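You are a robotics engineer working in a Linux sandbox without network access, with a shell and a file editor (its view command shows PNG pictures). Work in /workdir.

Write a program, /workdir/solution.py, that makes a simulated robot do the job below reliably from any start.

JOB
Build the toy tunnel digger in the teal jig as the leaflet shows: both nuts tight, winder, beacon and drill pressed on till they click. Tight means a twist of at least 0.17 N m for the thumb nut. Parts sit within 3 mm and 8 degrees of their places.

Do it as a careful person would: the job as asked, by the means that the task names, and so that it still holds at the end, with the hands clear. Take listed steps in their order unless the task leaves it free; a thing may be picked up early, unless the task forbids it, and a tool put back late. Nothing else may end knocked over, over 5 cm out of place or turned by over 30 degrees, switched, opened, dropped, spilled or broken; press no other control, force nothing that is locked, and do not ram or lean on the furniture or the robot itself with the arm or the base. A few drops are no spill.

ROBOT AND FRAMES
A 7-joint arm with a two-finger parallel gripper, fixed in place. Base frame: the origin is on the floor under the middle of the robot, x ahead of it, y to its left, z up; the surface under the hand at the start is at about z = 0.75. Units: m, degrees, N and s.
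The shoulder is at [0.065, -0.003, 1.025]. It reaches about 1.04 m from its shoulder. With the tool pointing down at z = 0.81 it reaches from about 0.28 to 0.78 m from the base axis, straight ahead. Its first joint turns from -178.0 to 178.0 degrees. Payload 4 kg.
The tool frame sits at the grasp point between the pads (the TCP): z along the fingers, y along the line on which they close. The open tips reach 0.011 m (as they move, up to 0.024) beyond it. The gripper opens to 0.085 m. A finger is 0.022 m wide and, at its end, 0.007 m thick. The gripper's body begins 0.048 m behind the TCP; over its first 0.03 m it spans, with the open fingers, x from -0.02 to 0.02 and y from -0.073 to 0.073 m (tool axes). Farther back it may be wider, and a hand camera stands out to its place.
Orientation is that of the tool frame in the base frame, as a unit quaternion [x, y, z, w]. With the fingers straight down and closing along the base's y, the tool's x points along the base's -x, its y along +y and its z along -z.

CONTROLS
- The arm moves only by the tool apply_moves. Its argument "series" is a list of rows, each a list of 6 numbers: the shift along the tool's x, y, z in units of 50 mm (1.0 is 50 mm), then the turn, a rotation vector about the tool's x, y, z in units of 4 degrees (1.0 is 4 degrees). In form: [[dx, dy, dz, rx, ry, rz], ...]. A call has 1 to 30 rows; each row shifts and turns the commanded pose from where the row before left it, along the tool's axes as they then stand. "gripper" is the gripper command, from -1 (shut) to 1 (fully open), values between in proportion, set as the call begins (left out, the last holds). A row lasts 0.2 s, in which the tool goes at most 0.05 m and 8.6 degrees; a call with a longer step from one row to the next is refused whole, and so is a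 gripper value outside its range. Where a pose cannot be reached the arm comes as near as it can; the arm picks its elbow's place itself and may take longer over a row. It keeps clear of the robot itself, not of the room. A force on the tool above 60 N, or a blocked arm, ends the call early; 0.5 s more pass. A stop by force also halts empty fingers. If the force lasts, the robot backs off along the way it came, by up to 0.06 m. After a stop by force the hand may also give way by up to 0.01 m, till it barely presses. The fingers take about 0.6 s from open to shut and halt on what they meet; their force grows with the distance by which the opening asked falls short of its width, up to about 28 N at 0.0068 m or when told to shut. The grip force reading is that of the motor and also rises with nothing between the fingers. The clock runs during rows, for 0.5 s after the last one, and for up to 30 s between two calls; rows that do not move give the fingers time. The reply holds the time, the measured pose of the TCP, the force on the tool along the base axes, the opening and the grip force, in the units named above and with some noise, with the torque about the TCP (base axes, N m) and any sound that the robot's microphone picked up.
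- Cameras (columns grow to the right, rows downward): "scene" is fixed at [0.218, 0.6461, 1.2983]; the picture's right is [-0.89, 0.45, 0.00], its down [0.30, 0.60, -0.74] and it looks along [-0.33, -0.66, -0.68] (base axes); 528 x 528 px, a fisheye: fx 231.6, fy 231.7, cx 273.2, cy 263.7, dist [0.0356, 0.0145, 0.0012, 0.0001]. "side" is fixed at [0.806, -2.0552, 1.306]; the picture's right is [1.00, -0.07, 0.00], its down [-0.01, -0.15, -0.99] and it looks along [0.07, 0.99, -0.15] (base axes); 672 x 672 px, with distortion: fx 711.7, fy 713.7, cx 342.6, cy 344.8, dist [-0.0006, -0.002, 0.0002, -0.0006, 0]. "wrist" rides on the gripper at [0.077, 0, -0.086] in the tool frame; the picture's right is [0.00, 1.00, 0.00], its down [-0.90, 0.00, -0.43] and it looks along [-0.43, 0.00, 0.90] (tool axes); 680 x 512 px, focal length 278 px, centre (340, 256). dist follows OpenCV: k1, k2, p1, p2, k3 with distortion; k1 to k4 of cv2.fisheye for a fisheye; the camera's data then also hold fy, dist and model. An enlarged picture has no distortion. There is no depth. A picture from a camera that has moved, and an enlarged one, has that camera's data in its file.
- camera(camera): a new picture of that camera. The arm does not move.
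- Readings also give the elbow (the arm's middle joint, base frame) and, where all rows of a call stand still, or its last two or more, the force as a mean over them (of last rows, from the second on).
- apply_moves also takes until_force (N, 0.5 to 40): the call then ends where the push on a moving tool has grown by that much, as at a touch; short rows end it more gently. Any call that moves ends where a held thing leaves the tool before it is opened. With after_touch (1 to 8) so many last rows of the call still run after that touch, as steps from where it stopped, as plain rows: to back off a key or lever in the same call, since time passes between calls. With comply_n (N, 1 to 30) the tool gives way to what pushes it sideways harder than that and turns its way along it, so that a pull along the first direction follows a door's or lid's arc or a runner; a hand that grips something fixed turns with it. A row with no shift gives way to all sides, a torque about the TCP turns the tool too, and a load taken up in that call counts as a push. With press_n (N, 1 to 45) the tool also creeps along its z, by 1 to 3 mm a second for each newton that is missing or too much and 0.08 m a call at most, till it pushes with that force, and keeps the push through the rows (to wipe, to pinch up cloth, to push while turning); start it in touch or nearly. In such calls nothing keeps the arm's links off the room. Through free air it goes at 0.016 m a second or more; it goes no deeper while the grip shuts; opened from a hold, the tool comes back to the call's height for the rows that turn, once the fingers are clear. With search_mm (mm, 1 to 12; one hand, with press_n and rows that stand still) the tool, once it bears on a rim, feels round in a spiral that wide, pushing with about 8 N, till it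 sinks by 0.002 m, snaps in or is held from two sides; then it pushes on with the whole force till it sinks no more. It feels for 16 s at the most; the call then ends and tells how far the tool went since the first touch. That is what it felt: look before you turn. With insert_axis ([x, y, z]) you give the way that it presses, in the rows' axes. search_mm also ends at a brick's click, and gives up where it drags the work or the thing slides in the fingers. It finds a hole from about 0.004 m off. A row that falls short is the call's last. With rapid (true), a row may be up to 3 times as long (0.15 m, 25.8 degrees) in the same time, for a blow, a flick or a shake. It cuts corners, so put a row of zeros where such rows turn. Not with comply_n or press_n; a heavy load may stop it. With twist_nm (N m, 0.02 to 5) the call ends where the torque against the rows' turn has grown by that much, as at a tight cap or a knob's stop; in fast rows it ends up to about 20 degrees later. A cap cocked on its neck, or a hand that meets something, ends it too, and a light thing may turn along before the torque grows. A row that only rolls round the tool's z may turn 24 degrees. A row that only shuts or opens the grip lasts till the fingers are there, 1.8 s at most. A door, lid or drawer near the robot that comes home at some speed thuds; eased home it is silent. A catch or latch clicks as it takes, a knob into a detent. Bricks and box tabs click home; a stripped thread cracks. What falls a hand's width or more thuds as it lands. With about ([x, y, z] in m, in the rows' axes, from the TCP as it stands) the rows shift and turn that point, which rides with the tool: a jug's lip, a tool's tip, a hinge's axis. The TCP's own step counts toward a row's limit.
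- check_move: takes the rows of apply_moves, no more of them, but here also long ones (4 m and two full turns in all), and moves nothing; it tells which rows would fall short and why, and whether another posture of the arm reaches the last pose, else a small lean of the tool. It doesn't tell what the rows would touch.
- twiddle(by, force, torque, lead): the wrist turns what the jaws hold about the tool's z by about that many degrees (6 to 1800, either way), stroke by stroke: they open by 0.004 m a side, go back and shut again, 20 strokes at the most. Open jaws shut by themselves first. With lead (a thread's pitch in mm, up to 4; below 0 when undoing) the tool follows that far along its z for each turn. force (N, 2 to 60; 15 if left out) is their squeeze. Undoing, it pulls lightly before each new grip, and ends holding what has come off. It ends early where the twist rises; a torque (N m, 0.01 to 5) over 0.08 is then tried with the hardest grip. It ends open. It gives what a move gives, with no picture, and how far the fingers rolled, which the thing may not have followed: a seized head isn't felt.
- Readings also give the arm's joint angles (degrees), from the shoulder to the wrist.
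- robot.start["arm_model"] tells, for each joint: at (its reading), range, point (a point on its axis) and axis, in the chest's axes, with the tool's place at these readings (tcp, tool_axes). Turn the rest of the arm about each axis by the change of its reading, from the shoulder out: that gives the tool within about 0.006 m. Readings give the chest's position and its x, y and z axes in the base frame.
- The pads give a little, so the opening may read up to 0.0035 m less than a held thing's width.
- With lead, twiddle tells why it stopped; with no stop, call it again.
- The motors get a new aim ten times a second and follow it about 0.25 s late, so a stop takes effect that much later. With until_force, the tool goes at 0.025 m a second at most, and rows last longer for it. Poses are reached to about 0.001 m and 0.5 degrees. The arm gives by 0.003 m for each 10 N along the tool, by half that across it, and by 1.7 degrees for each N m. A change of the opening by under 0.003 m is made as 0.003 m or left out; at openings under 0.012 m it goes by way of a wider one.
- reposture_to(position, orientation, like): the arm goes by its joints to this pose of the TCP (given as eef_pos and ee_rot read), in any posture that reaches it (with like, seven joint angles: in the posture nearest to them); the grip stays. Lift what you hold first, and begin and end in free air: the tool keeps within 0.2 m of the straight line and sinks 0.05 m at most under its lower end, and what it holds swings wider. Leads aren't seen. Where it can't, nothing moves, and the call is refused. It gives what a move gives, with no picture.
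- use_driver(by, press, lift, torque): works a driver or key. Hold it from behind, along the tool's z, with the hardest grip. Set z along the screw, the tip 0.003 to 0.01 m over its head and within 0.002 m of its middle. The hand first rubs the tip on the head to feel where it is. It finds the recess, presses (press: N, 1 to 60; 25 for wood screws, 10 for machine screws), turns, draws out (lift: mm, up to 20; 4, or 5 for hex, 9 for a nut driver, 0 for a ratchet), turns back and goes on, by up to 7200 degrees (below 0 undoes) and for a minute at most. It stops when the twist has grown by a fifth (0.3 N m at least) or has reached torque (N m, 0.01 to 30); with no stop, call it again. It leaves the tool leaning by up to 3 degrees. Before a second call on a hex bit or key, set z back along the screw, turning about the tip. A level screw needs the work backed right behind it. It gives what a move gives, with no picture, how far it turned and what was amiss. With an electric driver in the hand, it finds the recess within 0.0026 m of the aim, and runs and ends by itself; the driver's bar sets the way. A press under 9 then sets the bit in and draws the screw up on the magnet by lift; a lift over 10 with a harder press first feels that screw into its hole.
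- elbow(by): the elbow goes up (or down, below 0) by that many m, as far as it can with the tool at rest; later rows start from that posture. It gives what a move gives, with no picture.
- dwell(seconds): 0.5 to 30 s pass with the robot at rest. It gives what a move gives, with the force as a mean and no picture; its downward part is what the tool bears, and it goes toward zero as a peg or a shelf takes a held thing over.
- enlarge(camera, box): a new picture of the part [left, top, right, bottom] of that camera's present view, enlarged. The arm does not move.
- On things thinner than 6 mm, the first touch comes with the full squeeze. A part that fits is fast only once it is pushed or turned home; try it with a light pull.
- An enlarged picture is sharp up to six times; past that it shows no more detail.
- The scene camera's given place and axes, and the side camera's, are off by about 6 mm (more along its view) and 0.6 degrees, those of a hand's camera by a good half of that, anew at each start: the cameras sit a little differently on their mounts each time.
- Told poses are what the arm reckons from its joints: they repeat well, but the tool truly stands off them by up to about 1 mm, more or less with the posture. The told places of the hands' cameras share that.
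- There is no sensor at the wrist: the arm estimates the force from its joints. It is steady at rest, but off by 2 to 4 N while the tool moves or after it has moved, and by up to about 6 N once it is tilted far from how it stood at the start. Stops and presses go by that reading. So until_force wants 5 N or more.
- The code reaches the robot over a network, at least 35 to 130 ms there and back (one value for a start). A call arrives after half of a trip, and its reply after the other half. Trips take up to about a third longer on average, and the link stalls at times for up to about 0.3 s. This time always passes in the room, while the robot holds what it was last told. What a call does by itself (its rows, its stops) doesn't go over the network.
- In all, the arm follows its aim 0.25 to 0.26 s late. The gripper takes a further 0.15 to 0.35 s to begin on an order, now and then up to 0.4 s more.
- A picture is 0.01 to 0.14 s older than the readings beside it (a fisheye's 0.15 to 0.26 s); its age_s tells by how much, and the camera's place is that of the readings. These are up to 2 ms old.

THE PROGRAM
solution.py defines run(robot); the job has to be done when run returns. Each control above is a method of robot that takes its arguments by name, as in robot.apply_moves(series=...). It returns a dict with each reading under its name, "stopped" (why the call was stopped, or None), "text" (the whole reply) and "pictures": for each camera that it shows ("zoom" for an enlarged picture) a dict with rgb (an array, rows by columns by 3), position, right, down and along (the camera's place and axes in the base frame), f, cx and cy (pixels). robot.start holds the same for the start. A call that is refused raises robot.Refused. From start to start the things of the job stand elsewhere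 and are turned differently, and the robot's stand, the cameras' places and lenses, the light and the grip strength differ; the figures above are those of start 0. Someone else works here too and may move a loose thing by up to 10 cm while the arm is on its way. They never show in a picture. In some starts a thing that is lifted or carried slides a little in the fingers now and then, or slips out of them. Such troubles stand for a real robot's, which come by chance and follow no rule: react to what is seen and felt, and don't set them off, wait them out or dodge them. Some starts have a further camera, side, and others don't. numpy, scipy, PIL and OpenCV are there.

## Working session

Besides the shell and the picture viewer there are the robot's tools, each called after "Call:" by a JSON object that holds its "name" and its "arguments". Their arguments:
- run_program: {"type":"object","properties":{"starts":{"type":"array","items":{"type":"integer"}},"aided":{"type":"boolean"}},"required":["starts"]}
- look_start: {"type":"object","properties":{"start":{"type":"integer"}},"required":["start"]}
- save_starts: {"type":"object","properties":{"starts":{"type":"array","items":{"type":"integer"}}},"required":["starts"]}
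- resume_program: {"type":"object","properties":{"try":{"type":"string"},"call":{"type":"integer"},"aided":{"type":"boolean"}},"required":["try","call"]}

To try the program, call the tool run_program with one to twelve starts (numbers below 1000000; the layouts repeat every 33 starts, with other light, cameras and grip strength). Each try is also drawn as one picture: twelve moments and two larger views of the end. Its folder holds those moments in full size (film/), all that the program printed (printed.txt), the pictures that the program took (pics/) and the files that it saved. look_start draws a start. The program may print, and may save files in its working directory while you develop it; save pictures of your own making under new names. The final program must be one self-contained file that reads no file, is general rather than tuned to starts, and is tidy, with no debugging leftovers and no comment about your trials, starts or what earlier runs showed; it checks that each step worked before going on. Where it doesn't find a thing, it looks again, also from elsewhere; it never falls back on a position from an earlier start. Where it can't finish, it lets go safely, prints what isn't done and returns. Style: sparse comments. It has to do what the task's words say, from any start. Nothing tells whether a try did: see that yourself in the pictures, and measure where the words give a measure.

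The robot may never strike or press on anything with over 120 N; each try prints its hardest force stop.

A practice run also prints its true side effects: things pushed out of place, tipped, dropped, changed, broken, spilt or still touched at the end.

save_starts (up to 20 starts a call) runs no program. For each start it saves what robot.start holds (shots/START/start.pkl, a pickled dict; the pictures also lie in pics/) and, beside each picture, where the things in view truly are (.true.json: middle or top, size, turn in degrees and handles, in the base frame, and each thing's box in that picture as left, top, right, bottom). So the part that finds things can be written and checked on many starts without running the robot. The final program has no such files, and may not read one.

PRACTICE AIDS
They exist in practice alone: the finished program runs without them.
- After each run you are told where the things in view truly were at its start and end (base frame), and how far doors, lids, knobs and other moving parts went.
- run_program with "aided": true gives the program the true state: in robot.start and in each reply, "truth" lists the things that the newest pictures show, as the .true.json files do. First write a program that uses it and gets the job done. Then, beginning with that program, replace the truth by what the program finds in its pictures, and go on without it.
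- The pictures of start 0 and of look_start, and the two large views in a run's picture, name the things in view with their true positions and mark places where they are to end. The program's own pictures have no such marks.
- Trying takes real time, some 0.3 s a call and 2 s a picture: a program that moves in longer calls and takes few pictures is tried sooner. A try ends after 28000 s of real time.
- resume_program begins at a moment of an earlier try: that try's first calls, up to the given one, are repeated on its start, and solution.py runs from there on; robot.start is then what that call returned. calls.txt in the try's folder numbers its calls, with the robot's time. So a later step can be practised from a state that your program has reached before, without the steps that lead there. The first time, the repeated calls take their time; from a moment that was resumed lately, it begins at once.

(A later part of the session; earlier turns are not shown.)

```bash
cd /workdir/dev; cat s5_kinds.py s6_plan.py
```

```text
# ---------------------------------------------------------------- kinds of part and ways to hold them

Grip = collections.namedtuple('Grip', 'tool width cost final')
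PITCHES = (0, 12, -12, 24, -24, 36, -36, 48, -48)


def pinches(point, across, width, depths, pitches=PITCHES, cost=0.0, final=True):
    """Tool poses on a part (mm) that shut along across, with the finger tips the given depths past a point."""
    grips = []
    for (k, depth), pitch, side in itertools.product(enumerate(depths), pitches, (1, -1)):
        y, z = side * across, rot(across, pitch) @ -EZ
        past = (depth - 8 * abs(np.sin(np.radians(pitch)))) * MM
        tool = pose(np.array(point) * MM + z * (past - finger_reach(width * MM)), np.c_[np.cross(y, z), y, z])
        grips.append(Grip(tool, width * MM, cost + 0.4 * k + abs(pitch) / 40, final))
    return grips


def turns(step, axis=EZ, about=(0, 0, 0)):
    return [nudge(np.eye(4), np.r_[0, 0, 0, np.radians(a) * axis], np.array(about) * MM) for a in np.arange(0, 359, step)]


def pinches_round(point, width, depths, **options):
    return [g._replace(tool=S @ g.tool) for S in turns(30, about=point)[:6] for g in pinches(point, EY, width, depths, **options)]


class Kind:
    """alike: the moves that leave a part as good as it was; period: the turn about z after which it looks the same."""

    def __init__(self, shape, grips, alike=(np.eye(4),), period=360, stand=np.eye(4), count=1):
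        self.shape, self.grips, self.alike = shape, grips, np.array(alike)
        self.period, self.stand, self.count = period, stand, count


def make_kinds():
    spun, half = turns(15), turns(180)
    along_body = [(x, abs(x) / 40) for x in (0, -15, 15, -40, 40, -70, 70)]
    return {
        'shell': Kind(shell_shape(),
                      [g for x, cost in along_body for g in pinches((x, 0, 17), EY, 56, (9,), cost=cost)]
                      + [g for y in (-18.5, 18.5) for g in pinches_round((19, y, 33), 8, (5.5,), cost=3)]),
        'chassis': Kind(chassis_shape(),
                        [g for x, cost in along_body for g in pinches((x, 0, 22), EY, 56, (8,), cost=cost)]
                        + pinches_round((0, 0, 52), 6, (12,), cost=2.5)),
        'drill': Kind(drill_shape(), pinches((3, 0, 0), EY, 70.1, (2, -3), (0, 9, -9, 18, -18)), turns(60, EX),
                      stand=pose((0, 0, 33.23 * MM), rot(EY, 18.62) @ rot(EX, 30))),
        'axle': Kind(axle_shape(),
                     pinches((0, 37.3, 22), EY, 12.4, (4,), (0,)) + pinches((0, 37.3, 0), EX, 53.8, (7,), cost=1.5, final=False)
                     + pinches((0, 0, 0), EX, 6, (7,), cost=1, final=False),
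                     [A @ B for A in half for B in turns(10, EY)], 180, pose((0, 0, 26.9 * MM)), 2),
        'cab': Kind(cab_shape(), pinches((0, 0, 14), EY, 44, (8,)), turns(90), 90),
        'shaft': Kind(shaft_shape(),
                      pinches((40.5, 0, 0), EY, 14, (6,), PITCHES[:5]) + pinches((-46, 0, 0), EY, 22, (5,), PITCHES[:5], cost=0.6),
                      turns(10, EX), stand=pose((0, 0, 22 * MM))),
        'red gear': Kind(gear_shape('red', 18, 19.1, 7), pinches((0, 0, 15), EY, 14, (6.5,)), turns(20), 20),
        'blue gear': Kind(gear_shape('blue', 14, 15.7, 6.2), pinches((0, 0, 15), EY, 12.4, (6.5,)), turns(360 / 14), 360 / 14),
        'seat': Kind(seat_shape(), pinches((0, 0, 12), EY, 24, (4.5,)) + pinches((0, 0, 12), EX, 24, (4.5,), cost=0.3)),
        'nut': Kind(nut_shape(), pinches((0, 0, 10), EY, 24.8, (5,)), spun, 0, count=2),
        'beacon': Kind(beacon_shape(), pinches((0, 0, 9), EY, 18, (6,)), spun, 0),
        'pipe': Kind(pipe_shape(), pinches((0, 0, 36), EY, 14, (11,)), spun, 0, count=2),
        'motor': Kind(motor_shape(), pinches((0, 0, 38), EY, 32, (6,)) + pinches((0, 0, 38), EX, 36, (6,), cost=0.2), half, 180),
        'winder': Kind(winder_shape(), pinches((0, 0, 26), EY, 4.8, (8,)) + pinches((0, 0, 26), EX, 29.8, (7,), cost=1),
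                       half, 180),
    }


class Thing:
    def __init__(self, name, shape, T, kind=None):
        self.name, self.shape, self.pose, self.kind = name, shape, T, kind


def bodies(things):
    return [(t.shape, t.pose) for t in things]


def nearby(pairs, point, distance):
    return [(shape, T) for shape, T in pairs if np.linalg.norm(np.clip(point, *shape.bounds(T)) - point) < distance]


def pinpoint(views, shape, period, starts, spread, known, keep=4):
    """Searches the level round each start, through all turns about the upright; returns scored poses, best first."""
    step = max(1.5 * MM, shape.radius / 14)
    turn = np.degrees(1.6 * step / shape.radius)
    rough, found = [], []
    for T in starts:
        shown, others = seeing(views, shape, T, 4), nearby(known, T[:3, 3], 0.15)
        if shown:
            poses = turned(shape, T, np.arange(0, period or 1, turn))
            rough += [(*r, shown, others) for r in best_of(shown[:1], shape, poses, grid(spread, step), 0.7 * step, others, 3)]
    for _, T, shown, others in sorted(rough, key=lambda r: -r[0])[:keep]:
        finer = turned(shape, T, np.arange(-2, 3) * turn / 3 if period else [0])
        _, T = best_of(shown[:2], shape, finer, grid(step, step / 3), 0.3 * step, others)[0]
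        T = fit(shown, shape, T, (5, 5, 0.6, 0, 0, 10 if period else 0), others, reaches=(step / MM / 2 + 0.7, 1.2, 0.8))
        score, count = agreement(shown, shape, T, others)
        if clearance(shape, T, others) > -2.5 * MM:
            found.append((score * count / (count + 10), T))
    return sorted(found, key=lambda f: -f[0])


def discover(views, kind, stand, area, known):
    """Scored poses at which a part of this kind seems to stand apart from all that is known."""
    shape = kind.shape
    middle = apply(stand, shape.middle)
    spots = likely_spots(views, shape, area, middle[2], known, 16 if shape.solids[0].colour in PLAIN else 6)
    return pinpoint(views, shape, kind.period, [shifted(stand, p - middle) for p in spots], np.clip(0.8 * shape.radius, 0.014, 0.055), known, 10)


# ---------------------------------------------------------------- planning

HOVER = 0.05
ROOMY = 0.008
Stance = collections.namedtuple('Stance', 'cost turn opening')
Plan = collections.namedtuple('Plan', 'cost grip pick place target')
NO_PLAN = Plan(np.inf, None, None, None, None)


class Site:
    """A pose of a part and the best way for the hand to hold it there with each grip; exit is the way out of a fitting."""

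    def __init__(self, kind, T, obstacles, bench, exit=None):
        self.kind, self.pose, self.bench, self.exit = kind, T, bench, exit
        self.obstacles = nearby(obstacles, T[:3, 3], 0.45)
        self.tools = T @ kind.alike @ np.array([g.tool for g in kind.grips])[:, None]
        self.strains = strain(self.tools)
        self.stance = functools.cache(self.find_stance)

    def crowding(self, T, width, opening):
        back = -HOVER * T[:3, 2] if self.exit is None else self.exit
        shut, wide = hand_shape(width), hand_shape(opening)
        if clearance(shut, T, [self.bench], 1.5 * MM) < 1.5 * MM or clearance(wide, T, [(self.kind.shape, self.pose)], MM) < MM:
            return np.inf
        least = clearance(shut, T, self.obstacles, ROOMY)
        for share in (0, 0.3, 0.65, 1):
            least = clearance(wide, shifted(T, share * back), self.obstacles, least)
            if least < MM:
                return np.inf
        return 3 * (1 - least / ROOMY) ** 2

    def find_stance(self, i):
        width, best = self.kind.grips[i].width, Stance(np.inf, None, None)
        for k in np.argsort(self.strains[i]):
            for spare, extra in ((14 * MM, 0), (7 * MM, 0.6)) if self.exit is None else ((6 * MM, 0),):
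                cost, opening = self.strains[i, k] + extra, min(width + spare, 0.085)
                if cost < best.cost - 0.1:
                    cost += self.crowding(self.tools[i, k], width, opening)
                    if cost < best.cost:
                        best = Stance(cost, self.kind.alike[k], opening)
        return best


def transfer(source, target, final, limit=np.inf):
    """The cheapest grip that serves at both sites."""
    grips, best = source.kind.grips, NO_PLAN._replace(cost=limit)
    own = np.array([g.cost if g.final or not final else np.inf for g in grips])
    least = own + source.strains.min(1) + target.strains.min(1)
    for i in np.argsort(least):
        if least[i] >= best.cost - 0.1:
            break
        if own[i] + source.stance(i).cost < best.cost:
            cost = own[i] + source.stance(i).cost + target.stance(i).cost
            if cost < best.cost:
                best = Plan(cost, grips[i], source.stance(i), target.stance(i), target)
    return best if best.grip else NO_PLAN


def free_spots(kind, area, obstacles, near, most=3):
    """Poses in which a part could stand on the bench, apart from other things and handy for the arm."""
    frame, lo, hi = area
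    shape, found = kind.shape, []
    middle = apply(kind.stand, shape.middle) * [1, 1, 0]
    cells = np.array(list(itertools.product(np.arange(lo[0], hi[0], 0.025), np.arange(lo[1], hi[1], 0.025), [0])))
    pts = apply(frame, cells)
    costs = 2 * np.abs(np.linalg.norm((pts - SHOULDER)[:, :2], axis=1) - 0.52) + 0.5 * np.linalg.norm(pts - near, axis=1)
    for yaw in np.arange(0, kind.period or 1, 30):
        picked = []
        for p in pts[np.argsort(costs)[:400]]:
            T = flat(*p, yaw_of(frame) + yaw) @ shifted(kind.stand, -middle)
            corners = apply(inv(frame) @ T, shape.corners)[:, :2]
            if (all(gap(T, other)[0] > 0.06 for other in picked) and (corners > lo + 0.025).all() and (corners < hi - 0.025).all()
                    and clearance(shape, T, obstacles, 0.022) >= 0.022):
                picked.append(T)
                if len(picked) == most:
                    break
        found += picked
    return found


def route(start, target, load, obstacles, aside, step):
    """A path that stays as low as the obstacles allow; load holds (shape, pose in the tool frame) pairs."""
    def lift(T, margin):
        for height in np.arange(0, 0.32, 0.012):
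            up = within_reach(shifted(T, height * EZ))
            if all(clearance(shape, up @ at, obstacles, margin) >= margin for shape, at in load):
                return height
        return np.inf

    best, least = None, np.inf
    for (margin, cost), corners in itertools.product(((0.016, 0), (0.006, 0.2)), ([start, target], [start, *aside, target])):
        if cost + sum(gap(*pair)[0] for pair in zip(corners, corners[1:])) < least - 0.15:
            path = swing(corners, step, 8)
            lifts = np.array([0, *[lift(T, margin) for T in path], 0])
            lifts = np.max([lifts[:-2], lifts[1:-1], lifts[2:]], 0)
            if np.isfinite(lifts).all():
                path = [start, *[within_reach(shifted(T, h * EZ)) for T, h in zip(path, lifts)], target]
                cost += sum(gap(*pair)[0] for pair in zip(path, path[1:]))
                if cost < least:
                    best, least = path, cost
    return best and [T for a, b in zip(best, best[1:]) if max(gap(a, b)) > 1e-4 for T in line(a, b, 1.1 * step, 8.4)]
```

```bash
cd /workdir/dev; cat s7_bench.py
```

```text
# ---------------------------------------------------------------- seeing and handling things on the bench

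class Trouble(Exception):
    """A step went wrong in a way that another try may mend."""


def block(x, y, z):
    return Shape(paint('wood', box(x, y, z) / MM), pitch=60, skin=400)


class Workplace:
    def __init__(self, robot):
        self.arm, self.kinds = Arm(robot), make_kinds()
        self.things, self.walls = [], []
        self.jig = self.area = self.held = self.held_width = self.grip = self.opening = None
        self.bench = block((-1.5, 1.5), (-1.5, 1.5), (-0.05, 0)), flat(0, 0, BENCH)
        self.clutter = block((-1.5, 1.5), (-1.5, 1.5), (0, 0.07)), flat(0, 0, BENCH)

    def known(self, *without):
        return bodies(t for t in self.things if t not in without)

    def site(self, thing, T, exit=None):
        return Site(thing.kind, T, self.known(thing) + self.walls, self.bench, exit)

    def travel(self, target):
        arm = self.arm
        load = [(hand_shape(arm.width), np.eye(4))] + ([(self.held.shape, inv(self.grip))] if self.held else [])
        obstacles = self.known(self.held) + self.walls + [self.bench if self.held else self.clutter]
        frame = self.jig.pose if self.jig else np.eye(4)
        aside = [shifted(T, -frame[:3, 1] * max(apply(inv(frame), T[:3, 3])[1] + 0.07, 0)) for T in (arm.aim, target)]
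        path = route(arm.aim, target, load, obstacles, aside, 0.025 if self.held else 0.04)
        if path is None:
            raise Trouble('no free way')
        if not arm.glide(path):
            log('glide stopped', arm.reply['stopped'], gap(arm.tool, target), arm.reply['joint angles'], arm.sounds)  #D
            raise Trouble('the arm was stopped on its way')

    def gaze(self, point, distance, lean=10, spin=0):
        """Points the camera at a place; tells whether the arm could."""
        obstacles = self.known() + self.walls + [self.bench]
        for more in (0, 8, 16, 25, 35):
            T = self.arm.facing(point, distance, lean + more, spin)
            if np.isfinite(strain(T)) and clearance(hand_shape(self.arm.width), T, obstacles) >= 0.02:
                self.travel(T)
                return True
        return False

    def patch(self, u, v, height=0.0):
        return self.arm.photo(apply(self.jig.pose, box(u, v, (0, height))), 0.005)

    def find_jig(self):
        arm, shape = self.arm, jig_shape()
        ahead = azimuth(arm.tool[:3, 3])
        for side in (0, 40, -40):
            point = SHOULDER * [1, 1, 0] + rot(EZ, ahead + side) @ [0.6, 0, BENCH]
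            if not self.gaze(point, 0.5, 20):
                continue
            view = arm.photo()
            pixels = view.smooth(2.0).reshape(-1, 3)
            white = np.median(pixels[pixels.min(1) > np.percentile(pixels.min(1), 75)], 0)
            arm.white = 255 * white / white.max()
            area = flat(*point), np.full(2, -0.5), np.full(2, 0.5)
            starts = [flat(*p[:2], BENCH, azimuth(p) - 90 + a) for p in likely_spots([view], shape, area, 0.025, [], 3)
                      for a in range(-60, 61, 5)]
            for _, T in best_of([view], shape, starts, grid(0.03, 0.005), 0.005):
                T = fit([view], shape, T, (30, 30, 5, 0, 0, 10), reaches=(6, 4, 3, 2))
                log('jig', T[:3, 3], yaw_of(T), agreement([view], shape, T))  #D
                if agreement([view], shape, T)[0] > 0.25:
                    self.jig = Thing('jig', shape, T)
                    self.things += [self.jig, Thing('leaflet', leaflet_shape(), T @ flat(0, 0.085, 0))]
                    return
        raise Trouble('the jig was not found')

    def sweep(self):
        """Enlarged pictures that cover the bench."""
        views = []
        for u in (0.38, 0.03, -0.28):
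            if self.gaze(apply(self.jig.pose, (u, 0.01, 0)), 0.5):
                views += [self.patch((u - 0.185, u + 0.185), (v - 0.1, v + 0.1)) for v in (-0.15, 0.02, 0.19)]
        return views

    def measure_up(self):
        """Calibrates the camera on the jig, then finds the leaflet, the bench's edges and the parts."""
        jig, leaflet = self.things
        views = self.sweep()
        stands = [seeing(views, jig.shape, jig.pose, 1)]
        for spin, lean, distance in ((90, 0, 0.27), (0, 30, 0.2), (0, 0, 0.25), (-90, 0, 0.27)):
            if self.gaze(apply(jig.pose, (0, 0, 0.03)), distance, lean, spin):
                stands.append([self.patch((0, u), (-0.055, 0.055), 0.03) for u in (-0.115, 0.115)])
        frame = jig.pose = calibrate(self.arm, stands, jig.shape, jig.pose)
        log('mount', (self.arm.mount - TOLD_MOUNT)[:3, 3] / MM, len(stands), 'jig', frame[:3, 3], yaw_of(frame))  #D

        starts = [frame @ flat(0, 0.09, 0, a) for a in range(-8, 9, 2)]
        shifts = grid(0.1, 0.005, (frame[:3, 0], 0.4 * frame[:3, 1]))
        score, T = best_of(views, leaflet.shape, starts, shifts, 0.004, bodies([jig]))[0]
        leaflet.pose = fit(views, leaflet.shape, T, (20, 20, 1, 0, 0, 4), bodies([jig]), reaches=(6, 4, 3, 2, 1.5))
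        left, front, back = [bench_edge(views, frame, outward, span, self.known())
                             for outward, span in ((-EX, (-0.25, 0.15)), (-EY, (-0.3, 0.4)), (EY, (-0.55, 0.35)))]
        log('leaflet', score, (inv(frame) @ leaflet.pose)[:3, 3], yaw_of(inv(frame) @ leaflet.pose), 'edges', left, front, back)  #D
        self.area = frame, np.array([-left, -front]), np.array([0.7, back])
        self.walls = [(block((-left - 0.5, -left - 0.1), (-1, 1), (0, 1)), frame),
                      (block((-1, 1), (back + 0.03, back + 0.5), (0, 1)), frame)]

        for name, kind in self.kinds.items():
            found = discover(views, kind, kind.stand, self.area, self.known())
            for _ in range(kind.count):
                found = [f for f in found if clearance(kind.shape, f[1], self.known()) > -2.5 * MM]
                log('found', name, [round(f[0], 2) for f in found[:2]], found and (inv(frame) @ found[0][1])[:2, 3])  #D
                if found:
                    self.things.append(Thing(name, kind.shape, found[0][1], kind))
                    if name == 'shaft':
                        self.things.append(Thing('rest', rest_shape(), found[0][1] @ flat(0, 0, -22 * MM)))

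    def inspect(self, thing):
        """Measures a standing part from close by; tells whether it is there."""
        shape, others = thing.shape, nearby(self.known(thing), thing.pose[:3, 3], 0.2)
        views = [self.arm.photo(apply(thing.pose, shape.corners), 0.015)]
        turn = np.degrees(1.2 * MM / shape.radius)
        poses = turned(shape, thing.pose, np.arange(-3, 4) * turn if thing.kind.period else [0])
        _, T = best_of(views, shape, poses, grid(6 * MM, MM), 0.6 * MM, others)[0]
        T = fit(views, shape, T, (3, 3, 0, 0, 0, 5 if thing.kind.period else 0), others, reaches=(1.5, 1, 0.6, 0.4))
        score, count = agreement(views, shape, T, others)
        log('inspect', thing.name, score, count, 'moved', (T - thing.pose)[:3, 3] / MM, gap(T, thing.pose)[1])  #D
        shot(views[0], [(shape, T)], others, 'inspect ' + thing.name)  #D
        if score < 0.3 or count < 20:
            return False
        thing.pose = T
        return True

    def search(self, thing):
        """Looks for a part round its last place, again from another side, and then all over the bench."""
        kind, centre = thing.kind, np.r_[thing.pose[:2, 3], BENCH]
        self.things.remove(thing)
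        try:
            for spin in (0, 70, None):
                if spin is None:
                    views = self.sweep()
                elif self.gaze(centre, 0.36, 0, spin):
                    views = [self.arm.photo(apply(flat(*centre, yaw_of(self.arm.tool)), box((-0.11, 0.11), (-0.14, 0.14), (0, 0))))]
                else:
                    continue
                found = discover(views, kind, kind.stand, self.area, self.known())
                log('search', thing.name, spin, [(round(f[0], 2), (f[1][:3, 3] - centre) / MM) for f in found[:3]])  #D
                shot(views[0], [(kind.shape, f[1]) for f in found[:1]], [], 'search ' + thing.name)  #D
                for score, thing.pose in found[:2]:
                    if score > 0.08 and self.gaze(apply(thing.pose, kind.shape.middle), 0.2, 0) and self.inspect(thing):
                        return
        finally:
            self.things.append(thing)
        raise Trouble(f'the {thing.name} was not found')

    def plan(self, thing, goal):
        """A way to take a part to the goal site, or else to a place on the bench from which it can be taken there."""
        source = self.site(thing, thing.pose)
        best = transfer(source, goal, True)
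        total = best.cost
        if total > 4:
            for T in free_spots(thing.kind, self.area, self.known(thing), thing.pose[:3, 3]):
                stop = self.site(thing, T)
                onward = transfer(stop, goal, True, min(total - 2.5, 6))
                first = transfer(source, stop, False, total - onward.cost - 2) if onward.grip else NO_PLAN
                if first.grip:
                    best, total = first, first.cost + onward.cost + 2
        if not best.grip:
            raise Trouble(f'no grip on the {thing.name}')
        return best

    def pick(self, thing, goal):
        """Takes a part off the bench; returns the plan by which it is held."""
        arm = self.arm
        for _ in range(5):
            plan = self.plan(thing, goal)
            grip = plan.pick.turn @ plan.grip.tool
            log('plan', thing.name, plan.cost, plan.grip.cost, plan.pick.cost, plan.place.cost, plan.target is goal, 'tilt', angle((thing.pose @ grip)[:3, 2], -EZ), 'roll', posture(thing.pose @ grip)[2])  #D
            before = thing.pose
            self.travel(before @ grip @ flat(0, 0, -HOVER))
            arm.open_to(plan.pick.opening)
            if not self.inspect(thing):
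                self.search(thing)
            elif np.all(np.less(gap(before @ grip, thing.pose @ grip), (4 * MM, 5))):
                break
        else:
            raise Trouble(f'the {thing.name} would not keep still')
        T = thing.pose @ grip
        arm.steer(T @ flat(0, 0, -0.02), T, 0.004)
        if gap(T, arm.tool)[0] < 3 * MM and self.seize(thing, plan.grip.width):
            offset = apply(inv(T), arm.tool[:3, 3]) * [1, 0, 1]
            self.grip, self.opening = plan.place.turn @ plan.grip.tool @ pose(offset), plan.place.opening
            arm.run(line(arm.aim, within_reach(shifted(arm.aim, 0.02 * EZ)), 0.007))
            return plan
        log('not gripped', gap(T, arm.tool), arm.width)  #D
        arm.open_to(plan.pick.opening)
        arm.run(line(arm.aim, T @ flat(0, 0, -HOVER), 0.02))
        raise Trouble(f'the {thing.name} was not gripped')

    def seize(self, thing, width):
        self.arm.open_to(0)
        if max(width - 4 * MM, 0.6 * width) < self.arm.width < width + 3 * MM:
            self.held, self.held_width = thing, self.arm.width
        return self.held is not None

    def holding(self):
        return self.held is not None and self.arm.width > 0.5 * self.held_width

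    def check_hold(self, view):
        """Measures how the held part sits in the fingers, allowing for a slide where it isn't as it was."""
        arm, shape, tool = self.arm, self.held.shape, self.arm.tool
        if not self.holding():
            raise Trouble(f'the {self.held.name} slipped out')
        expected = tool @ inv(self.grip)
        others = nearby(self.known(self.held), tool[:3, 3], 0.15)
        frame = dict(others=others, axes=tool[:3, :3], about=tool[:3, 3])
        T = fit([view], shape, expected, (0.7, 0.5, 0.05, 1, 1, 1), **frame)
        score = agreement([view], shape, T, others)[0]
        pivots = [nudge(expected, np.r_[0, 0, 0, np.radians(a) * tool[:3, 1]], tool[:3, 3]) for a in np.arange(-24, 25, 2.0)]
        slides = [shifted(P, z * tool[:3, 2]) for P in pivots for z in (0, 0.005)]
        _, slid = best_of([view], shape, slides, grid(0.01, 0.001, (tool[:3, 0], 0.2 * tool[:3, 1])), 0.6 * MM, others)[0]
        slid = fit([view], shape, slid, (3, 0.5, 3, 1.5, 4, 1.5), **frame)
        slid_score = agreement([view], shape, slid, others)[0]
        d, e = [inv(tool) @ X @ self.grip for X in (T, slid)]  #D
        log('hold', score, d[:3, 3] / MM, rotvec(d[:3, :3]), 'slid', slid_score, e[:3, 3] / MM, rotvec(e[:3, :3]), 'w', arm.width / MM)  #D
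        if slid_score > 1.15 * score + 0.02 or abs(apply(inv(tool), (T @ self.grip)[:3, 3])[0]) > 1.8 * MM:
            log('SLID')  #D
            T, score = slid, slid_score
        if score < 0.2:
            raise Trouble(f'the {self.held.name} lies askew in the fingers')
        self.grip, self.held.pose = inv(T) @ tool, T

    def let_go(self, exit):
        arm = self.arm
        self.held.pose, self.held = arm.tool @ inv(self.grip), None
        arm.run([arm.tool], rest=1)
        arm.open_to(self.opening)
        arm.run(line(arm.aim, within_reach(shifted(arm.aim, exit)), 0.012), rest=1)

    def set_down(self, T):
        arm, thing = self.arm, self.held
        self.travel(within_reach(shifted(T @ self.grip, 0.025 * EZ)))
        view = arm.photo(apply(arm.tool @ inv(self.grip), thing.shape.corners), 0.015)
        self.check_hold(view)
        arm.feel(shifted(T @ self.grip, 0.008 * EZ), 0.005) and arm.feel(shifted(T @ self.grip, -2 * MM * EZ))
        self.let_go(0.04 * EZ)
        thing.pose = T

    def recover(self):
        """Empties the hand: a held part goes back onto the bench, a lost one is looked for."""
        thing, arm = self.held, self.arm
        if self.holding():
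            spots = free_spots(thing.kind, self.area, self.known(thing), arm.tool[:3, 3])
            sites = [(float(strain(T @ S @ self.grip)) + 2 * gap(T, arm.tool)[0], k, T @ S) for k, T in enumerate(spots) for S in thing.kind.alike]
            obstacles = self.known(thing) + self.walls + [self.bench]
            for cost, _, T in sorted(sites, key=lambda s: s[0]):
                if np.isfinite(cost) and clearance(hand_shape(self.opening), T @ self.grip, obstacles) > MM:
                    return self.set_down(T)
        elif thing:
            log('DROPPED', thing.name, apply(inv(self.jig.pose), arm.tool[:3, 3]), arm.sounds)  #D
            self.held, thing.pose = None, flat(*(arm.tool @ inv(self.grip))[:2, 3], BENCH)
            self.search(thing)
```

```bash
cd /workdir/dev; cat s8_job.py tail.py; cat lg.py vs.py t4.py
```

```text
# ---------------------------------------------------------------- the job

# entry: how far out the part is clear of the toy; snug: where its close fit begins; stop: where it first comes to rest (mm)
Step = collections.namedtuple('Step', 'name support place entry snug stop')
STEPS = [Step(name, support, flat(*np.array(at) * MM, yaw), *np.array(depths) * MM) for name, support, at, yaw, depths in (
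    ('chassis', 'jig', (0, 0, 28.1), 0, (12, 12, 0)),
    ('axle', 'chassis', (-66, 0, 13.5), 0, (19, 19, 0)),
    ('axle', 'chassis', (66, 0, 13.5), 0, (19, 19, 0)),
    ('motor', 'chassis', (-40, 0, 3), 0, (27, 8, 0)),
    ('red gear', 'chassis', (0, 0, 19.6), 0, (50, 50, 0)),
    ('blue gear', 'chassis', (33, 0, 19.6), 180 / 14, (17, 17, 0)),
    ('shaft', 'chassis', (86, 0, 38), 0, (11, 11, 0)),
    ('shell', 'chassis', (0, 0, 30), 0, (40, 27, 0)),
    ('nut', 'chassis', (0, 0, 55.4), 0, (14, 14, 6.2)),
    ('nut', 'chassis', (-82, 0, 55.4), 0, (14, 14, 6.2)),
    ('winder', 'motor', (0, 0, 53), 0, (13, 13, 1.6)),
    ('seat', 'shell', (56, 0, 25.4), 0, (6, 6, 0)),
    ('cab', 'shell', (56, 0, 25.4), 0, (31, 6, 0)),
    ('beacon', 'cab', (0, 0, 42), 0, (7, 7, 1.3)),
    ('pipe', 'shell', (19, 18.5, 25.4), 0, (15, 15, 0)),
    ('pipe', 'shell', (19, -18.5, 25.4), 0, (15, 15, 0)),
    ('drill', 'shaft', (19, 0, 0), 0, (26, 20, 3)))]
PRESSED = ('winder', 'beacon', 'drill')


class Builder(Workplace):
    def __init__(self, robot):
        super().__init__(robot)
        self.fitted = []

    def named(self, name):
        return next(t for t in [self.jig, *self.fitted] if t.name == name)

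    def home(self, step):
        return self.named(step.support).pose @ step.place

    def way_out(self, step):
        return self.home(step)[:3, 0] if step.name == 'drill' else EZ

    def short(self, step):
        """How far the held part still is from home, along its way in."""
        return (self.arm.tool @ inv(self.grip) - self.home(step))[:3, 3] @ self.way_out(step)

    def fetch(self, step):
        loose = [t for t in self.things if t.name == step.name and t not in self.fitted]
        thing = min(loose, key=lambda t: gap(t.pose, self.home(step))[0])
        goal = self.site(thing, self.home(step), (step.entry + 0.015) * self.way_out(step))
        for _ in range(4):
            plan = self.pick(thing, goal)
            if plan.target is goal:
                return
            self.set_down(plan.target.pose)
        raise Trouble(f'no good grip on the {thing.name}')

    def take_aim(self, step):
        """Over the part's place, measures the part in the fingers and what it goes onto."""
        arm, thing, support = self.arm, self.held, self.named(step.support)
        hover = shifted(self.home(step), (step.entry + 0.015) * self.way_out(step))
        for aside in (0, 0.05):
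            self.travel(within_reach(shifted(hover @ self.grip, -aside * self.jig.pose[:3, 1])))
            view = arm.photo(np.vstack([apply(T, thing.shape.corners) for T in (self.home(step), arm.tool @ inv(self.grip))]), 0.02)
            self.check_hold(view)
            middle = self.home(step)[:3, 3]
            others = nearby(self.known(support), middle, 0.2)
            T = fit([view], support.shape, support.pose, (1.2, 1.2, 0, 0, 0, 0.7), others, about=middle, reaches=(2.5, 1.5, 0.8, 0.4))
            score, count = agreement([view], support.shape, T, others)
            log('support', support.name, score, count, apply(inv(self.home(step)), (T @ step.place)[:3, 3]) / MM, yaw_of(inv(support.pose) @ T), 'tilt', angle(arm.tool[:3, 2], -EZ), 'roll', posture(arm.tool)[2], 'd', posture(arm.tool)[0])  #D
            shot(view, [(support.shape, T), (thing.shape, thing.pose)], [o for o in others if o[0] is not thing.shape], 'over ' + thing.name)  #D
            if score * count > 4:
                support.pose = T
                break
        hover = within_reach(shifted(self.home(step), (step.entry + 0.015) * self.way_out(step)) @ self.grip)
        if np.any(np.greater(gap(arm.aim, hover), (0.006, 3))):
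            self.travel(hover)

    def insert(self, step):
        """Brings the held part to rest in its place; tells whether it got there."""
        arm, home, out = self.arm, self.home(step), self.way_out(step)
        if not (np.isfinite(strain(home @ self.grip)) and clearance(hand_shape(arm.width), home @ self.grip, self.known(self.held)) > 0):
            raise Trouble(f'the {step.name} has slid too far in the fingers')
        arm.sounds = []
        arm.steer(shifted(home, (step.snug + 2 * MM) * out) @ self.grip, shifted(home, -2.5 * MM * out) @ self.grip)
        where = lambda: apply(inv(home), (arm.tool @ inv(self.grip))[:3, 3]) / MM  #D
        log('insert', where(), 'force', arm.force @ home[:3, :3], arm.sounds)  #D
        if step.stop + 2.2 * MM < self.short(step) < step.snug + 3 * MM and self.holding():
            arm.grope(-out)
            log('  groped', where(), 'force', arm.force @ home[:3, :3], arm.sounds)  #D
        if self.short(step) > step.stop + 2.2 * MM:
            return False
        if step.name in PRESSED:
            for force in (10, 16, 22, 28):
                if not self.clicked():
                    arm.feel(shifted(arm.aim, -0.022 * out), 0.0015, force)
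                    log('press', force, where(), arm.sounds)  #D
            return self.clicked()
        return True

    def clicked(self):
        return any('snap' in sound or 'click' in sound for sound in self.arm.sounds)

    def tighten(self, home, height):
        """Screws a nut down in half turns. The fingers open only across the toy, where they clear the pegs."""
        arm, stiff = self.arm, 0
        across = [pose(home[:3, 3] + (9 * MM + finger_reach(0.0248)) * EZ, home[:3, :3] @ rot(EZ, a) @ DOWN) for a in (0, 180)]
        first = max(across, key=lambda T: posture(T)[2])
        arm.open_to(0.03)
        self.travel(shifted(first, (height + 0.02) * EZ))
        for stroke in range(30):
            arm.run([shifted(first, (height + 0.004) * EZ), shifted(first, height * EZ)])
            arm.open_to(0)
            if arm.width < 0.02:
                raise Trouble('the nut is not between the fingers')
            free = arm.roll(180, 14, twist_nm=0.25)
            turned = wrap(yaw_of(first) - yaw_of(arm.aim) - 90) + 90
            height = max(height - turned / 360 * MM, 0)
            free or log('stroke', stroke, turned, 'h', height / MM, 'at', apply(inv(home), arm.tool[:3, 3]) / MM, 'w', arm.width / MM, 'F', arm.force, extra(arm.reply)[:50])  #D
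            stiff = stiff + 1 if not free and turned < 45 else 0
            arm.open_to(0.03)
            arm.run([shifted(arm.aim, (0.035 if stiff == 3 else 0.008) * EZ)], rest=2 * (stiff == 3))
            if stiff == 3:
                return
            arm.roll(-turned, 14)
        raise Trouble('the nut does not get tight')

    def verify(self, step, thing, height=0.0):
        """Looks at a part on the toy; tells whether it sits in its place."""
        home = shifted(self.home(step), height * EZ)
        view = self.arm.photo(apply(home, thing.shape.corners), 0.015)
        others = nearby(self.known(thing), home[:3, 3], 0.2)
        thing.pose = fit([view], thing.shape, home, (1.5, 1.5, 0.1, 0, 0, 2 if thing.kind.period else 0), others)
        score, count = agreement([view], thing.shape, thing.pose, others)
        free = fit([view], thing.shape, thing.pose, (2, 2, 3, 4, 4, 2 if thing.kind.period else 0), others)  #D
        log('placed', thing.name, score, count, apply(inv(home), thing.pose[:3, 3]) / MM, yaw_of(inv(home) @ thing.pose), 'free', agreement([view], thing.shape, free, others)[0], apply(inv(home), free[:3, 3]) / MM, rotvec((inv(home) @ free)[:3, :3]))  #D
        shot(view, [(thing.shape, thing.pose)], others, 'placed ' + thing.name)  #D
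        return score > 0.25 and gap(home, thing.pose)[0] < 2.8 * MM

    def install(self, step):
        arm, thing, out = self.arm, self.held, self.way_out(step)
        for _ in range(4):
            self.take_aim(step)
            if self.insert(step):
                break
            arm.feel(shifted(arm.aim, (step.entry + 0.012 - self.short(step)) * out), 0.005, 20)
        else:
            raise Trouble(f'the {step.name} does not go in')
        height = self.short(step)
        self.let_go(0.04 * EZ)
        self.fitted.append(thing)
        if step.name == 'nut':
            self.verify(step, thing, step.stop)
            self.tighten(shifted(thing.pose, -step.stop * EZ), step.stop)
        if not self.verify(step, thing):
            log('NOT SEATED')  #D

    def fit_part(self, step):
        count = len(self.fitted)
        for _ in range(6):
            try:
                self.recover()
                self.fetch(step)
                self.install(step)
                return
            except Trouble as trouble:
                log('TROUBLE', trouble)  #D
                reason = trouble
                if len(self.fitted) > count:
                    break
        raise reason


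def run(robot):
    builder = Builder(robot)
    builder.find_jig()
    builder.measure_up()
    for step in STEPS:
        builder.fit_part(step)


# ================= development only
import pickle, time, os, traceback
np.set_printoptions(precision=2, suppress=True, linewidth=200)
CALLS = [0]; SHOTS = [0]; T0 = time.time()
def log(*a):
    f = lambda x: ('%.2f' % x if abs(x) > 0.9 or x == 0 else '%.3g' % x) if isinstance(x, (float, np.floating)) else '(' + ' '.join(map(f, x)) + ')' if isinstance(x, (tuple, list, np.ndarray)) else str(x)
    g = lambda x: np.round(x, 1 if np.abs(x).max() > 1 else 3) if isinstance(x, np.ndarray) and x.size else x
    with open('log.txt', 'a') as o: print(CALLS[0], *[f(g(x)) for x in a], file=o)
def shot(view, items, others, text):
    im = (255 * (view.rgb / 255) ** 0.7).astype('u1').copy()
    for i, (shape, T) in enumerate(items):
        for p in view.edges(shape, T, [o for j, o in enumerate(items) if j != i] + list(others), most=900)[1]:
            cv2.circle(im, tuple(np.round(p * 16).astype(int)), 14, (255, 0, 255), -1, cv2.LINE_AA, 4)
    im = im[::-1, ::-1].copy(); cv2.putText(im, f'{CALLS[0]} {text}', (4, 24), 0, 0.8, (255, 0, 0), 2)
    cv2.imwrite(f'v{CALLS[0]:04d}.jpg', im[..., ::-1])
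    w = WORLD[0]
    pickle.dump(dict(view=dict(tool=view.tool, f=view.f, centre=view.centre, width=view.width, rgb=view.rgb.astype('u1')), text=text, state=state_of(w)), open(f'v{CALLS[0]:04d}.pkl', 'wb'))
WORLD = [None]
def extra(r): return ' | '.join(r['text'].split('chest axes')[1].split('\n')[1:])
class Counted:
    def __init__(s, robot): s._r = robot; s.start = robot.start; s.Refused = robot.Refused
    def __getattr__(s, name):
        def call(**k):
            r = getattr(s._r, name)(**k); CALLS[0] += 1
            with open('replies.txt', 'a') as o: print(CALLS[0], name, {a: (len(b) if a == 'series' else b) for a, b in k.items()}, {a: b for a, b in r.items() if a not in ('pictures', 'truth', 'text', 'chest axes', 'chest position')}, repr(r.get('text')), file=o)
            return r
        return call
def state_of(w):
    return dict(mount=w.arm.mount, white=w.arm.white, aim=w.arm.aim, tool=w.arm.tool, area=w.area, things=[(t.name, t.pose) for t in w.things], fitted=[w.things.index(t) for t in w.fitted], calls=CALLS[0],
                held=w.held and w.things.index(w.held), held_width=w.held_width, grip=w.grip, opening=w.opening, pic={k: v for k, v in w.arm.robot.start['pictures']['wrist'].items()} if False else None)
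def restore(w, s):
    w.arm.mount, w.arm.white, w.arm.aim, w.area, CALLS[0] = s['mount'], s['white'], s['aim'], s['area'], s['calls']
    fixed = dict(jig=jig_shape, leaflet=leaflet_shape, rest=rest_shape)
    w.things = [Thing(n, fixed[n](), T) if n in fixed else Thing(n, w.kinds[n].shape, T, w.kinds[n]) for n, T in s['things']]
    w.jig = w.things[0]; w.fitted = [w.things[i] for i in s['fitted']]
    w.held, w.grip, w.opening = s['held'] and w.things[s['held']], s['grip'], s['opening']
    frame, lo, hi = w.area
    w.walls = [(block((lo[0] - 0.5, lo[0] - 0.1), (-1, 1), (0, 1)), frame), (block((-1, 1), (hi[1] + 0.03, hi[1] + 0.5), (0, 1)), frame)]
def run(robot):
    w = WORLD[0] = Builder(Counted(robot))
    try:
        if RESUME:
            restore(w, pickle.load(open(RESUME, 'rb')))
            w.arm.robot.start = dict(w.arm.robot.start, pictures=dict(wrist=dict(rgb=np.zeros((512, 680, 3)), **pickle.load(open(os.path.dirname(RESUME) + '/cam.pkl', 'rb')))))
        else:
            w.find_jig(); w.measure_up()
        pickle.dump({k: w.arm.robot.start['pictures']['wrist'][k] for k in ('f', 'cx', 'cy')}, open('cam.pkl', 'wb'))
        for k in range(len(w.fitted), UNTIL):
            pickle.dump(state_of(w), open(f'state{k}.pkl', 'wb'))
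            log('=== step', k, STEPS[k].name, 'clock', w.arm.reply['clock'], 'real', time.time() - T0)
            w.fit_part(STEPS[k])
        pickle.dump(state_of(w), open(f'state{UNTIL}.pkl', 'wb'))
    except Exception:
        log(traceback.format_exc()); print(traceback.format_exc()[-120:])
import sys,glob,re
# lg.py run: short digest of each start's log
for d in sorted(glob.glob(f'/workdir/runs/{sys.argv[1]}*')):
    L=open(d+'/log.txt').read().split('\n'); step=''; out=[]
    for l in L:
        if '===' in l: step=l.split('step ')[1].split(' clock')[0]; last=l
        elif re.search('TROUBLE|SLID|DROPPED|NOT SEATED|Error|search |glide|not gripped|grope ',l) or (' plan ' in l and 'False' in l): out.append(f'   [{step}] '+l[:int(sys.argv[2]) if len(sys.argv)>2 else 130])
    print(d.split('/')[-1],last if step else ''); print('\n'.join(out[:int(sys.argv[3]) if len(sys.argv)>3 else 14]))
import sys,glob,cv2,numpy as np
# vs.py run cols [from to]
d=glob.glob(f'/workdir/runs/{sys.argv[1]}*')[0]; cols=int(sys.argv[2])
fs=sorted(glob.glob(d+'/v*.jpg'))
if len(sys.argv)==5 and sys.argv[3]=='-': fs=[f for f in fs if int(f[-8:-4]) in map(int,sys.argv[4].split(','))]
elif len(sys.argv)>3: fs=[f for f in fs if int(sys.argv[3])<=int(f[-8:-4])<=int(sys.argv[4])]
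W=min(680,1700//cols)
ims=[cv2.resize(cv2.imread(f),(W,W*512//680),interpolation=cv2.INTER_AREA) for f in fs]
while len(ims)%cols: ims.append(ims[0]*0)
cv2.imwrite('/workdir/pics/m.png',np.vstack([np.hstack(ims[i:i+cols]) for i in range(0,len(ims),cols)]))
from dv import *
exec(open('tail.py').read().split('def run(')[0].replace("with open('log.txt', 'a') as o: print(CALLS[0], *[f(g(x)) for x in a], file=o)","print(*[f(g(x)) for x in a])"))
class R: start=dict(eef_pos=[.3,.3,1],ee_rot=[0,1,0,0],gripper_width=.05,wrist_force=[0,0,0])
def world(f):
    w=Builder(R()); s=pickle.load(open(f,'rb')); s=s.get('state',s); restore(w,s); w.arm.tool=s['tool']; return w
if __name__=='__main__':
    w=world('../runs/016_start8/state16.pkl'); d=[t for t in w.things if t.name=='drill'][0]
    goal=w.site(d,w.named('shaft').pose@STEPS[16].place,0.04*w.jig.pose[:3,0]); src=w.site(d,d.pose)
    for i,g in enumerate(d.kind.grips):
        print(i,src.strains[i],src.stance(i).cost,goal.strains[i],goal.stance(i).cost, clearance(hand_shape(g.width+.014),g.tool,[(d.shape,np.eye(4))]))
```

```bash
cd /workdir; ls runs/018_start3 | head -80; cat runs/018_start3/log.txt | cut -c1-220; cat dev/dv.py; cat dev/truth.py
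```

```text
calls.txt
cam.pkl
film
film.png
log.txt
pics
printed.txt
replies.txt
solution.py
state0.pkl
state1.pkl
v0029.jpg
v0029.pkl
v0044.jpg
v0044.pkl
v0053.jpg
v0053.pkl
v0060.jpg
v0060.pkl
v0064.jpg
v0064.pkl
v0072.jpg
v0072.pkl
v0074.jpg
v0074.pkl
v0086.jpg
v0086.pkl
v0088.jpg
v0088.pkl
v0090.jpg
v0090.pkl
v0093.jpg
v0093.pkl
3 jig (0.363 0.588 0.748) -44.12 (0.583 1807)
25 mount (-0.3 2.60 -3.10) 4 jig (0.364 0.59 0.75) -44.59
25 leaflet 0.625 (0.02 0.096 0.003) -0.184 edges 0.389 0.235 0.267
25 found shell (0.77 0.77) (0.467 0.012)
25 found chassis (0.45 0.45) (-0.235 0.035)
25 found drill (0.62 0.53) (0.187 -0.066)
25 found axle (0.67 0.67) (-0.312 -0.093)
25 found axle (0.65 0.65) (-0.201 -0.159)
25 found cab (0.53 0.53) (0.463 -0.135)
25 found shaft (0.32 0.32) (-0.044 -0.185)
25 found red gear (0.18 0.18) (-0.289 -0.18)
25 found blue gear (0.16 0.16) (-0.118 -0.101)
25 found seat (0.43 0.43) (-0.00 -0.12)
25 found nut (0.5 0.47) (0.145 -0.082)
25 found nut (0.47) (0.149 -0.19)
25 found beacon (0.49) (0.27 -0.199)
25 found pipe (0.45 0.39) (0.321 0.035)
25 found pipe (0.39 0.19) (0.1 0.072)
25 found motor (0.64 0.64) (-0.354 -0.179)
25 found winder (0.41 0.41) (0.165 0.036)
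25 === step 0 chassis clock 26.50 real 113.74
25 plan chassis 2.64 0.97 1.25 0.412 False tilt 24.00 roll 65.43
29 inspect chassis 0.565 1834 moved (0.722 -0.14 0.00) 0.62
36 hold 0.574 (0.16 0.339 0.016) (-0.136 0.03 0.077) slid 0.573 (0.087 0.358 0.188) (-0.099 0.096 0.088) w 56.00
41 plan chassis 2.59 0.3 0.767 1.52 True tilt 12.00 roll -2.83
44 inspect chassis 0.535 1812 moved (1.30 0.2 0.00) 0.0481
53 hold 0.461 (1.10 0.3 -0.00) (-0.32 0.12 -0.138) slid 0.543 (1.70 0.4 -0.5) (-0.275 0.01 -0.151) w 56.00
53 support jig 0.587 278 (-0.262 -0.583 0.00) 0.0887 tilt 11.89 roll -114.37 d 0.696
56 insert (-0.783 0.5 0.345) force (-0.9 -0.1 3.70) ()
60 placed chassis 0.503 1738 (-0.015 0.94 0.099) 0.00231 free 0.502 (-0.009 0.78 0.461) (-0.36 0.033 -0.003)
60 === step 1 axle clock 111.20 real 178.86
60 plan axle 1.96 0.00 0.106 1.85 True tilt 0.00 roll 42.49
64 inspect axle 0.478 385 moved (0.9 1.10 0.00) 0.0453
70 glide stopped stopped in row 17: the held thing left the tool; the commanded pose is now the measured one (0.000452 0.117) (62.80 57.20 -17.80 48.80 15.40 75.70 58.90) ()
70 TROUBLE the arm was stopped on its way
70 DROPPED axle (-0.067 -0.036 0.119) ()
72 search axle 0 ()
74 search axle 70 ()
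86 search axle None ((0.17 (-346.66 -11.39 26.69)) (0.15 (-357.74 -24.51 26.53)) (0.12 (-358.95 -27.78 26.60)))
88 inspect axle 0.00814 398 moved (-4.90 -5.90 0.00) 2.45
90 inspect axle 0.00333 398 moved (-5.10 -6.10 0.00) 3.72
90 TROUBLE the axle was not found
90 plan axle 2.13 0.00 0.278 1.85 True tilt 10.00 roll 44.60
93 inspect axle 0.493 385 moved (1.20 1.20 -0.00) 0.0865
100 TROUBLE the axle slipped out
100 DROPPED axle (-0.066 -0.035 0.122) ()
101 glide stopped stopped in row 3: the held thing left the tool; the commanded pose is now the measured one (0.109 50.63) (62.00 52.90 -17.80 51.40 14.60 75.50 42.00) ()
101 TROUBLE the arm was stopped on its way
101 TROUBLE no grip on the axle
101 TROUBLE no grip on the axle
101 Traceback (most recent call last):
  File "solution.py", line 1478, in run
    w.fit_part(STEPS[k])
    ~~~~~~~~~~^^^^^^^^^^
  File "solution.py", line 1417, in fit_part
    raise reason
  File "solution.py", line 1409, in fit_part
    self.fetch(step)
    ~~~~~~~~~~^^^^^^
  File "solution.py", line 1298, in fetch
    plan = self.pick(thing, goal)
  File "solution.py", line 1161, in pick
    plan = self.plan(thing, goal)
  File "solution.py", line 1154, in plan
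    raise Trouble(f'no grip on the {thing.name}')
<run_path>.Trouble: no grip on the axle

import pickle,glob,os,sys,time
for _f in sorted(glob.glob('/workdir/dev/s[1-9]_*.py')): exec(compile(open(_f).read(),_f,'exec'))
np.set_printoptions(precision=4,suppress=True,linewidth=160)
class Eye: 
    def __init__(s,m=None,white=(255,255,255)): s.mount=TOLD_MOUNT.copy() if m is None else m; s.white=np.array(white,'f4')
def mkview(d,eye):
    v=View.__new__(View); v.tool,v.f,v.centre,v.width=d['tool'],d['f'],d['centre'],d['width']; v.rgb=d['rgb'].astype('f4'); v.size=np.array(v.rgb.shape[1::-1]); v.cache={}; v.eye=eye; return v
def load(f,eye): return [mkview(d,eye) for d in pickle.load(open(f,'rb'))]
def draw(view,items,gamma=0.7,others=()):
    im=(255*(view.rgb/255)**gamma).astype('u1').copy()
    for i,(shape,T) in enumerate(items):
        pts,px,n=view.edges(shape,T,[o for j,o in enumerate(items) if j!=i]+list(others),most=5000)
        for p,q in zip(px,n):
            t=np.array([q[1],-q[0]])*1.0
            cv2.line(im,tuple(np.round((p-t)*16).astype(int)),tuple(np.round((p+t)*16).astype(int)),(255,0,255),1,cv2.LINE_AA,4)
    return im
def sheet(ims,cols,path='/workdir/pics/m.png',flip=True,scale=1):
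    ims=[i[::-1,::-1] if flip else i for i in ims]
    while len(ims)%cols: ims.append(ims[0]*0)
    W=np.vstack([np.hstack(ims[i:i+cols]) for i in range(0,len(ims),cols)])
    if scale!=1: W=cv2.resize(W,None,fx=scale,fy=scale,interpolation=cv2.INTER_AREA)
    cv2.imwrite(path,W[...,::-1])
import json,glob,numpy as np
def truth(s):
    out={}
    for f in glob.glob(f'/workdir/shots/{s}/pics/*.true.json'):
        for t in json.load(open(f))['things']:
            out[(t['name'],tuple(t['centre']))]=t
    return list(out.values())
```

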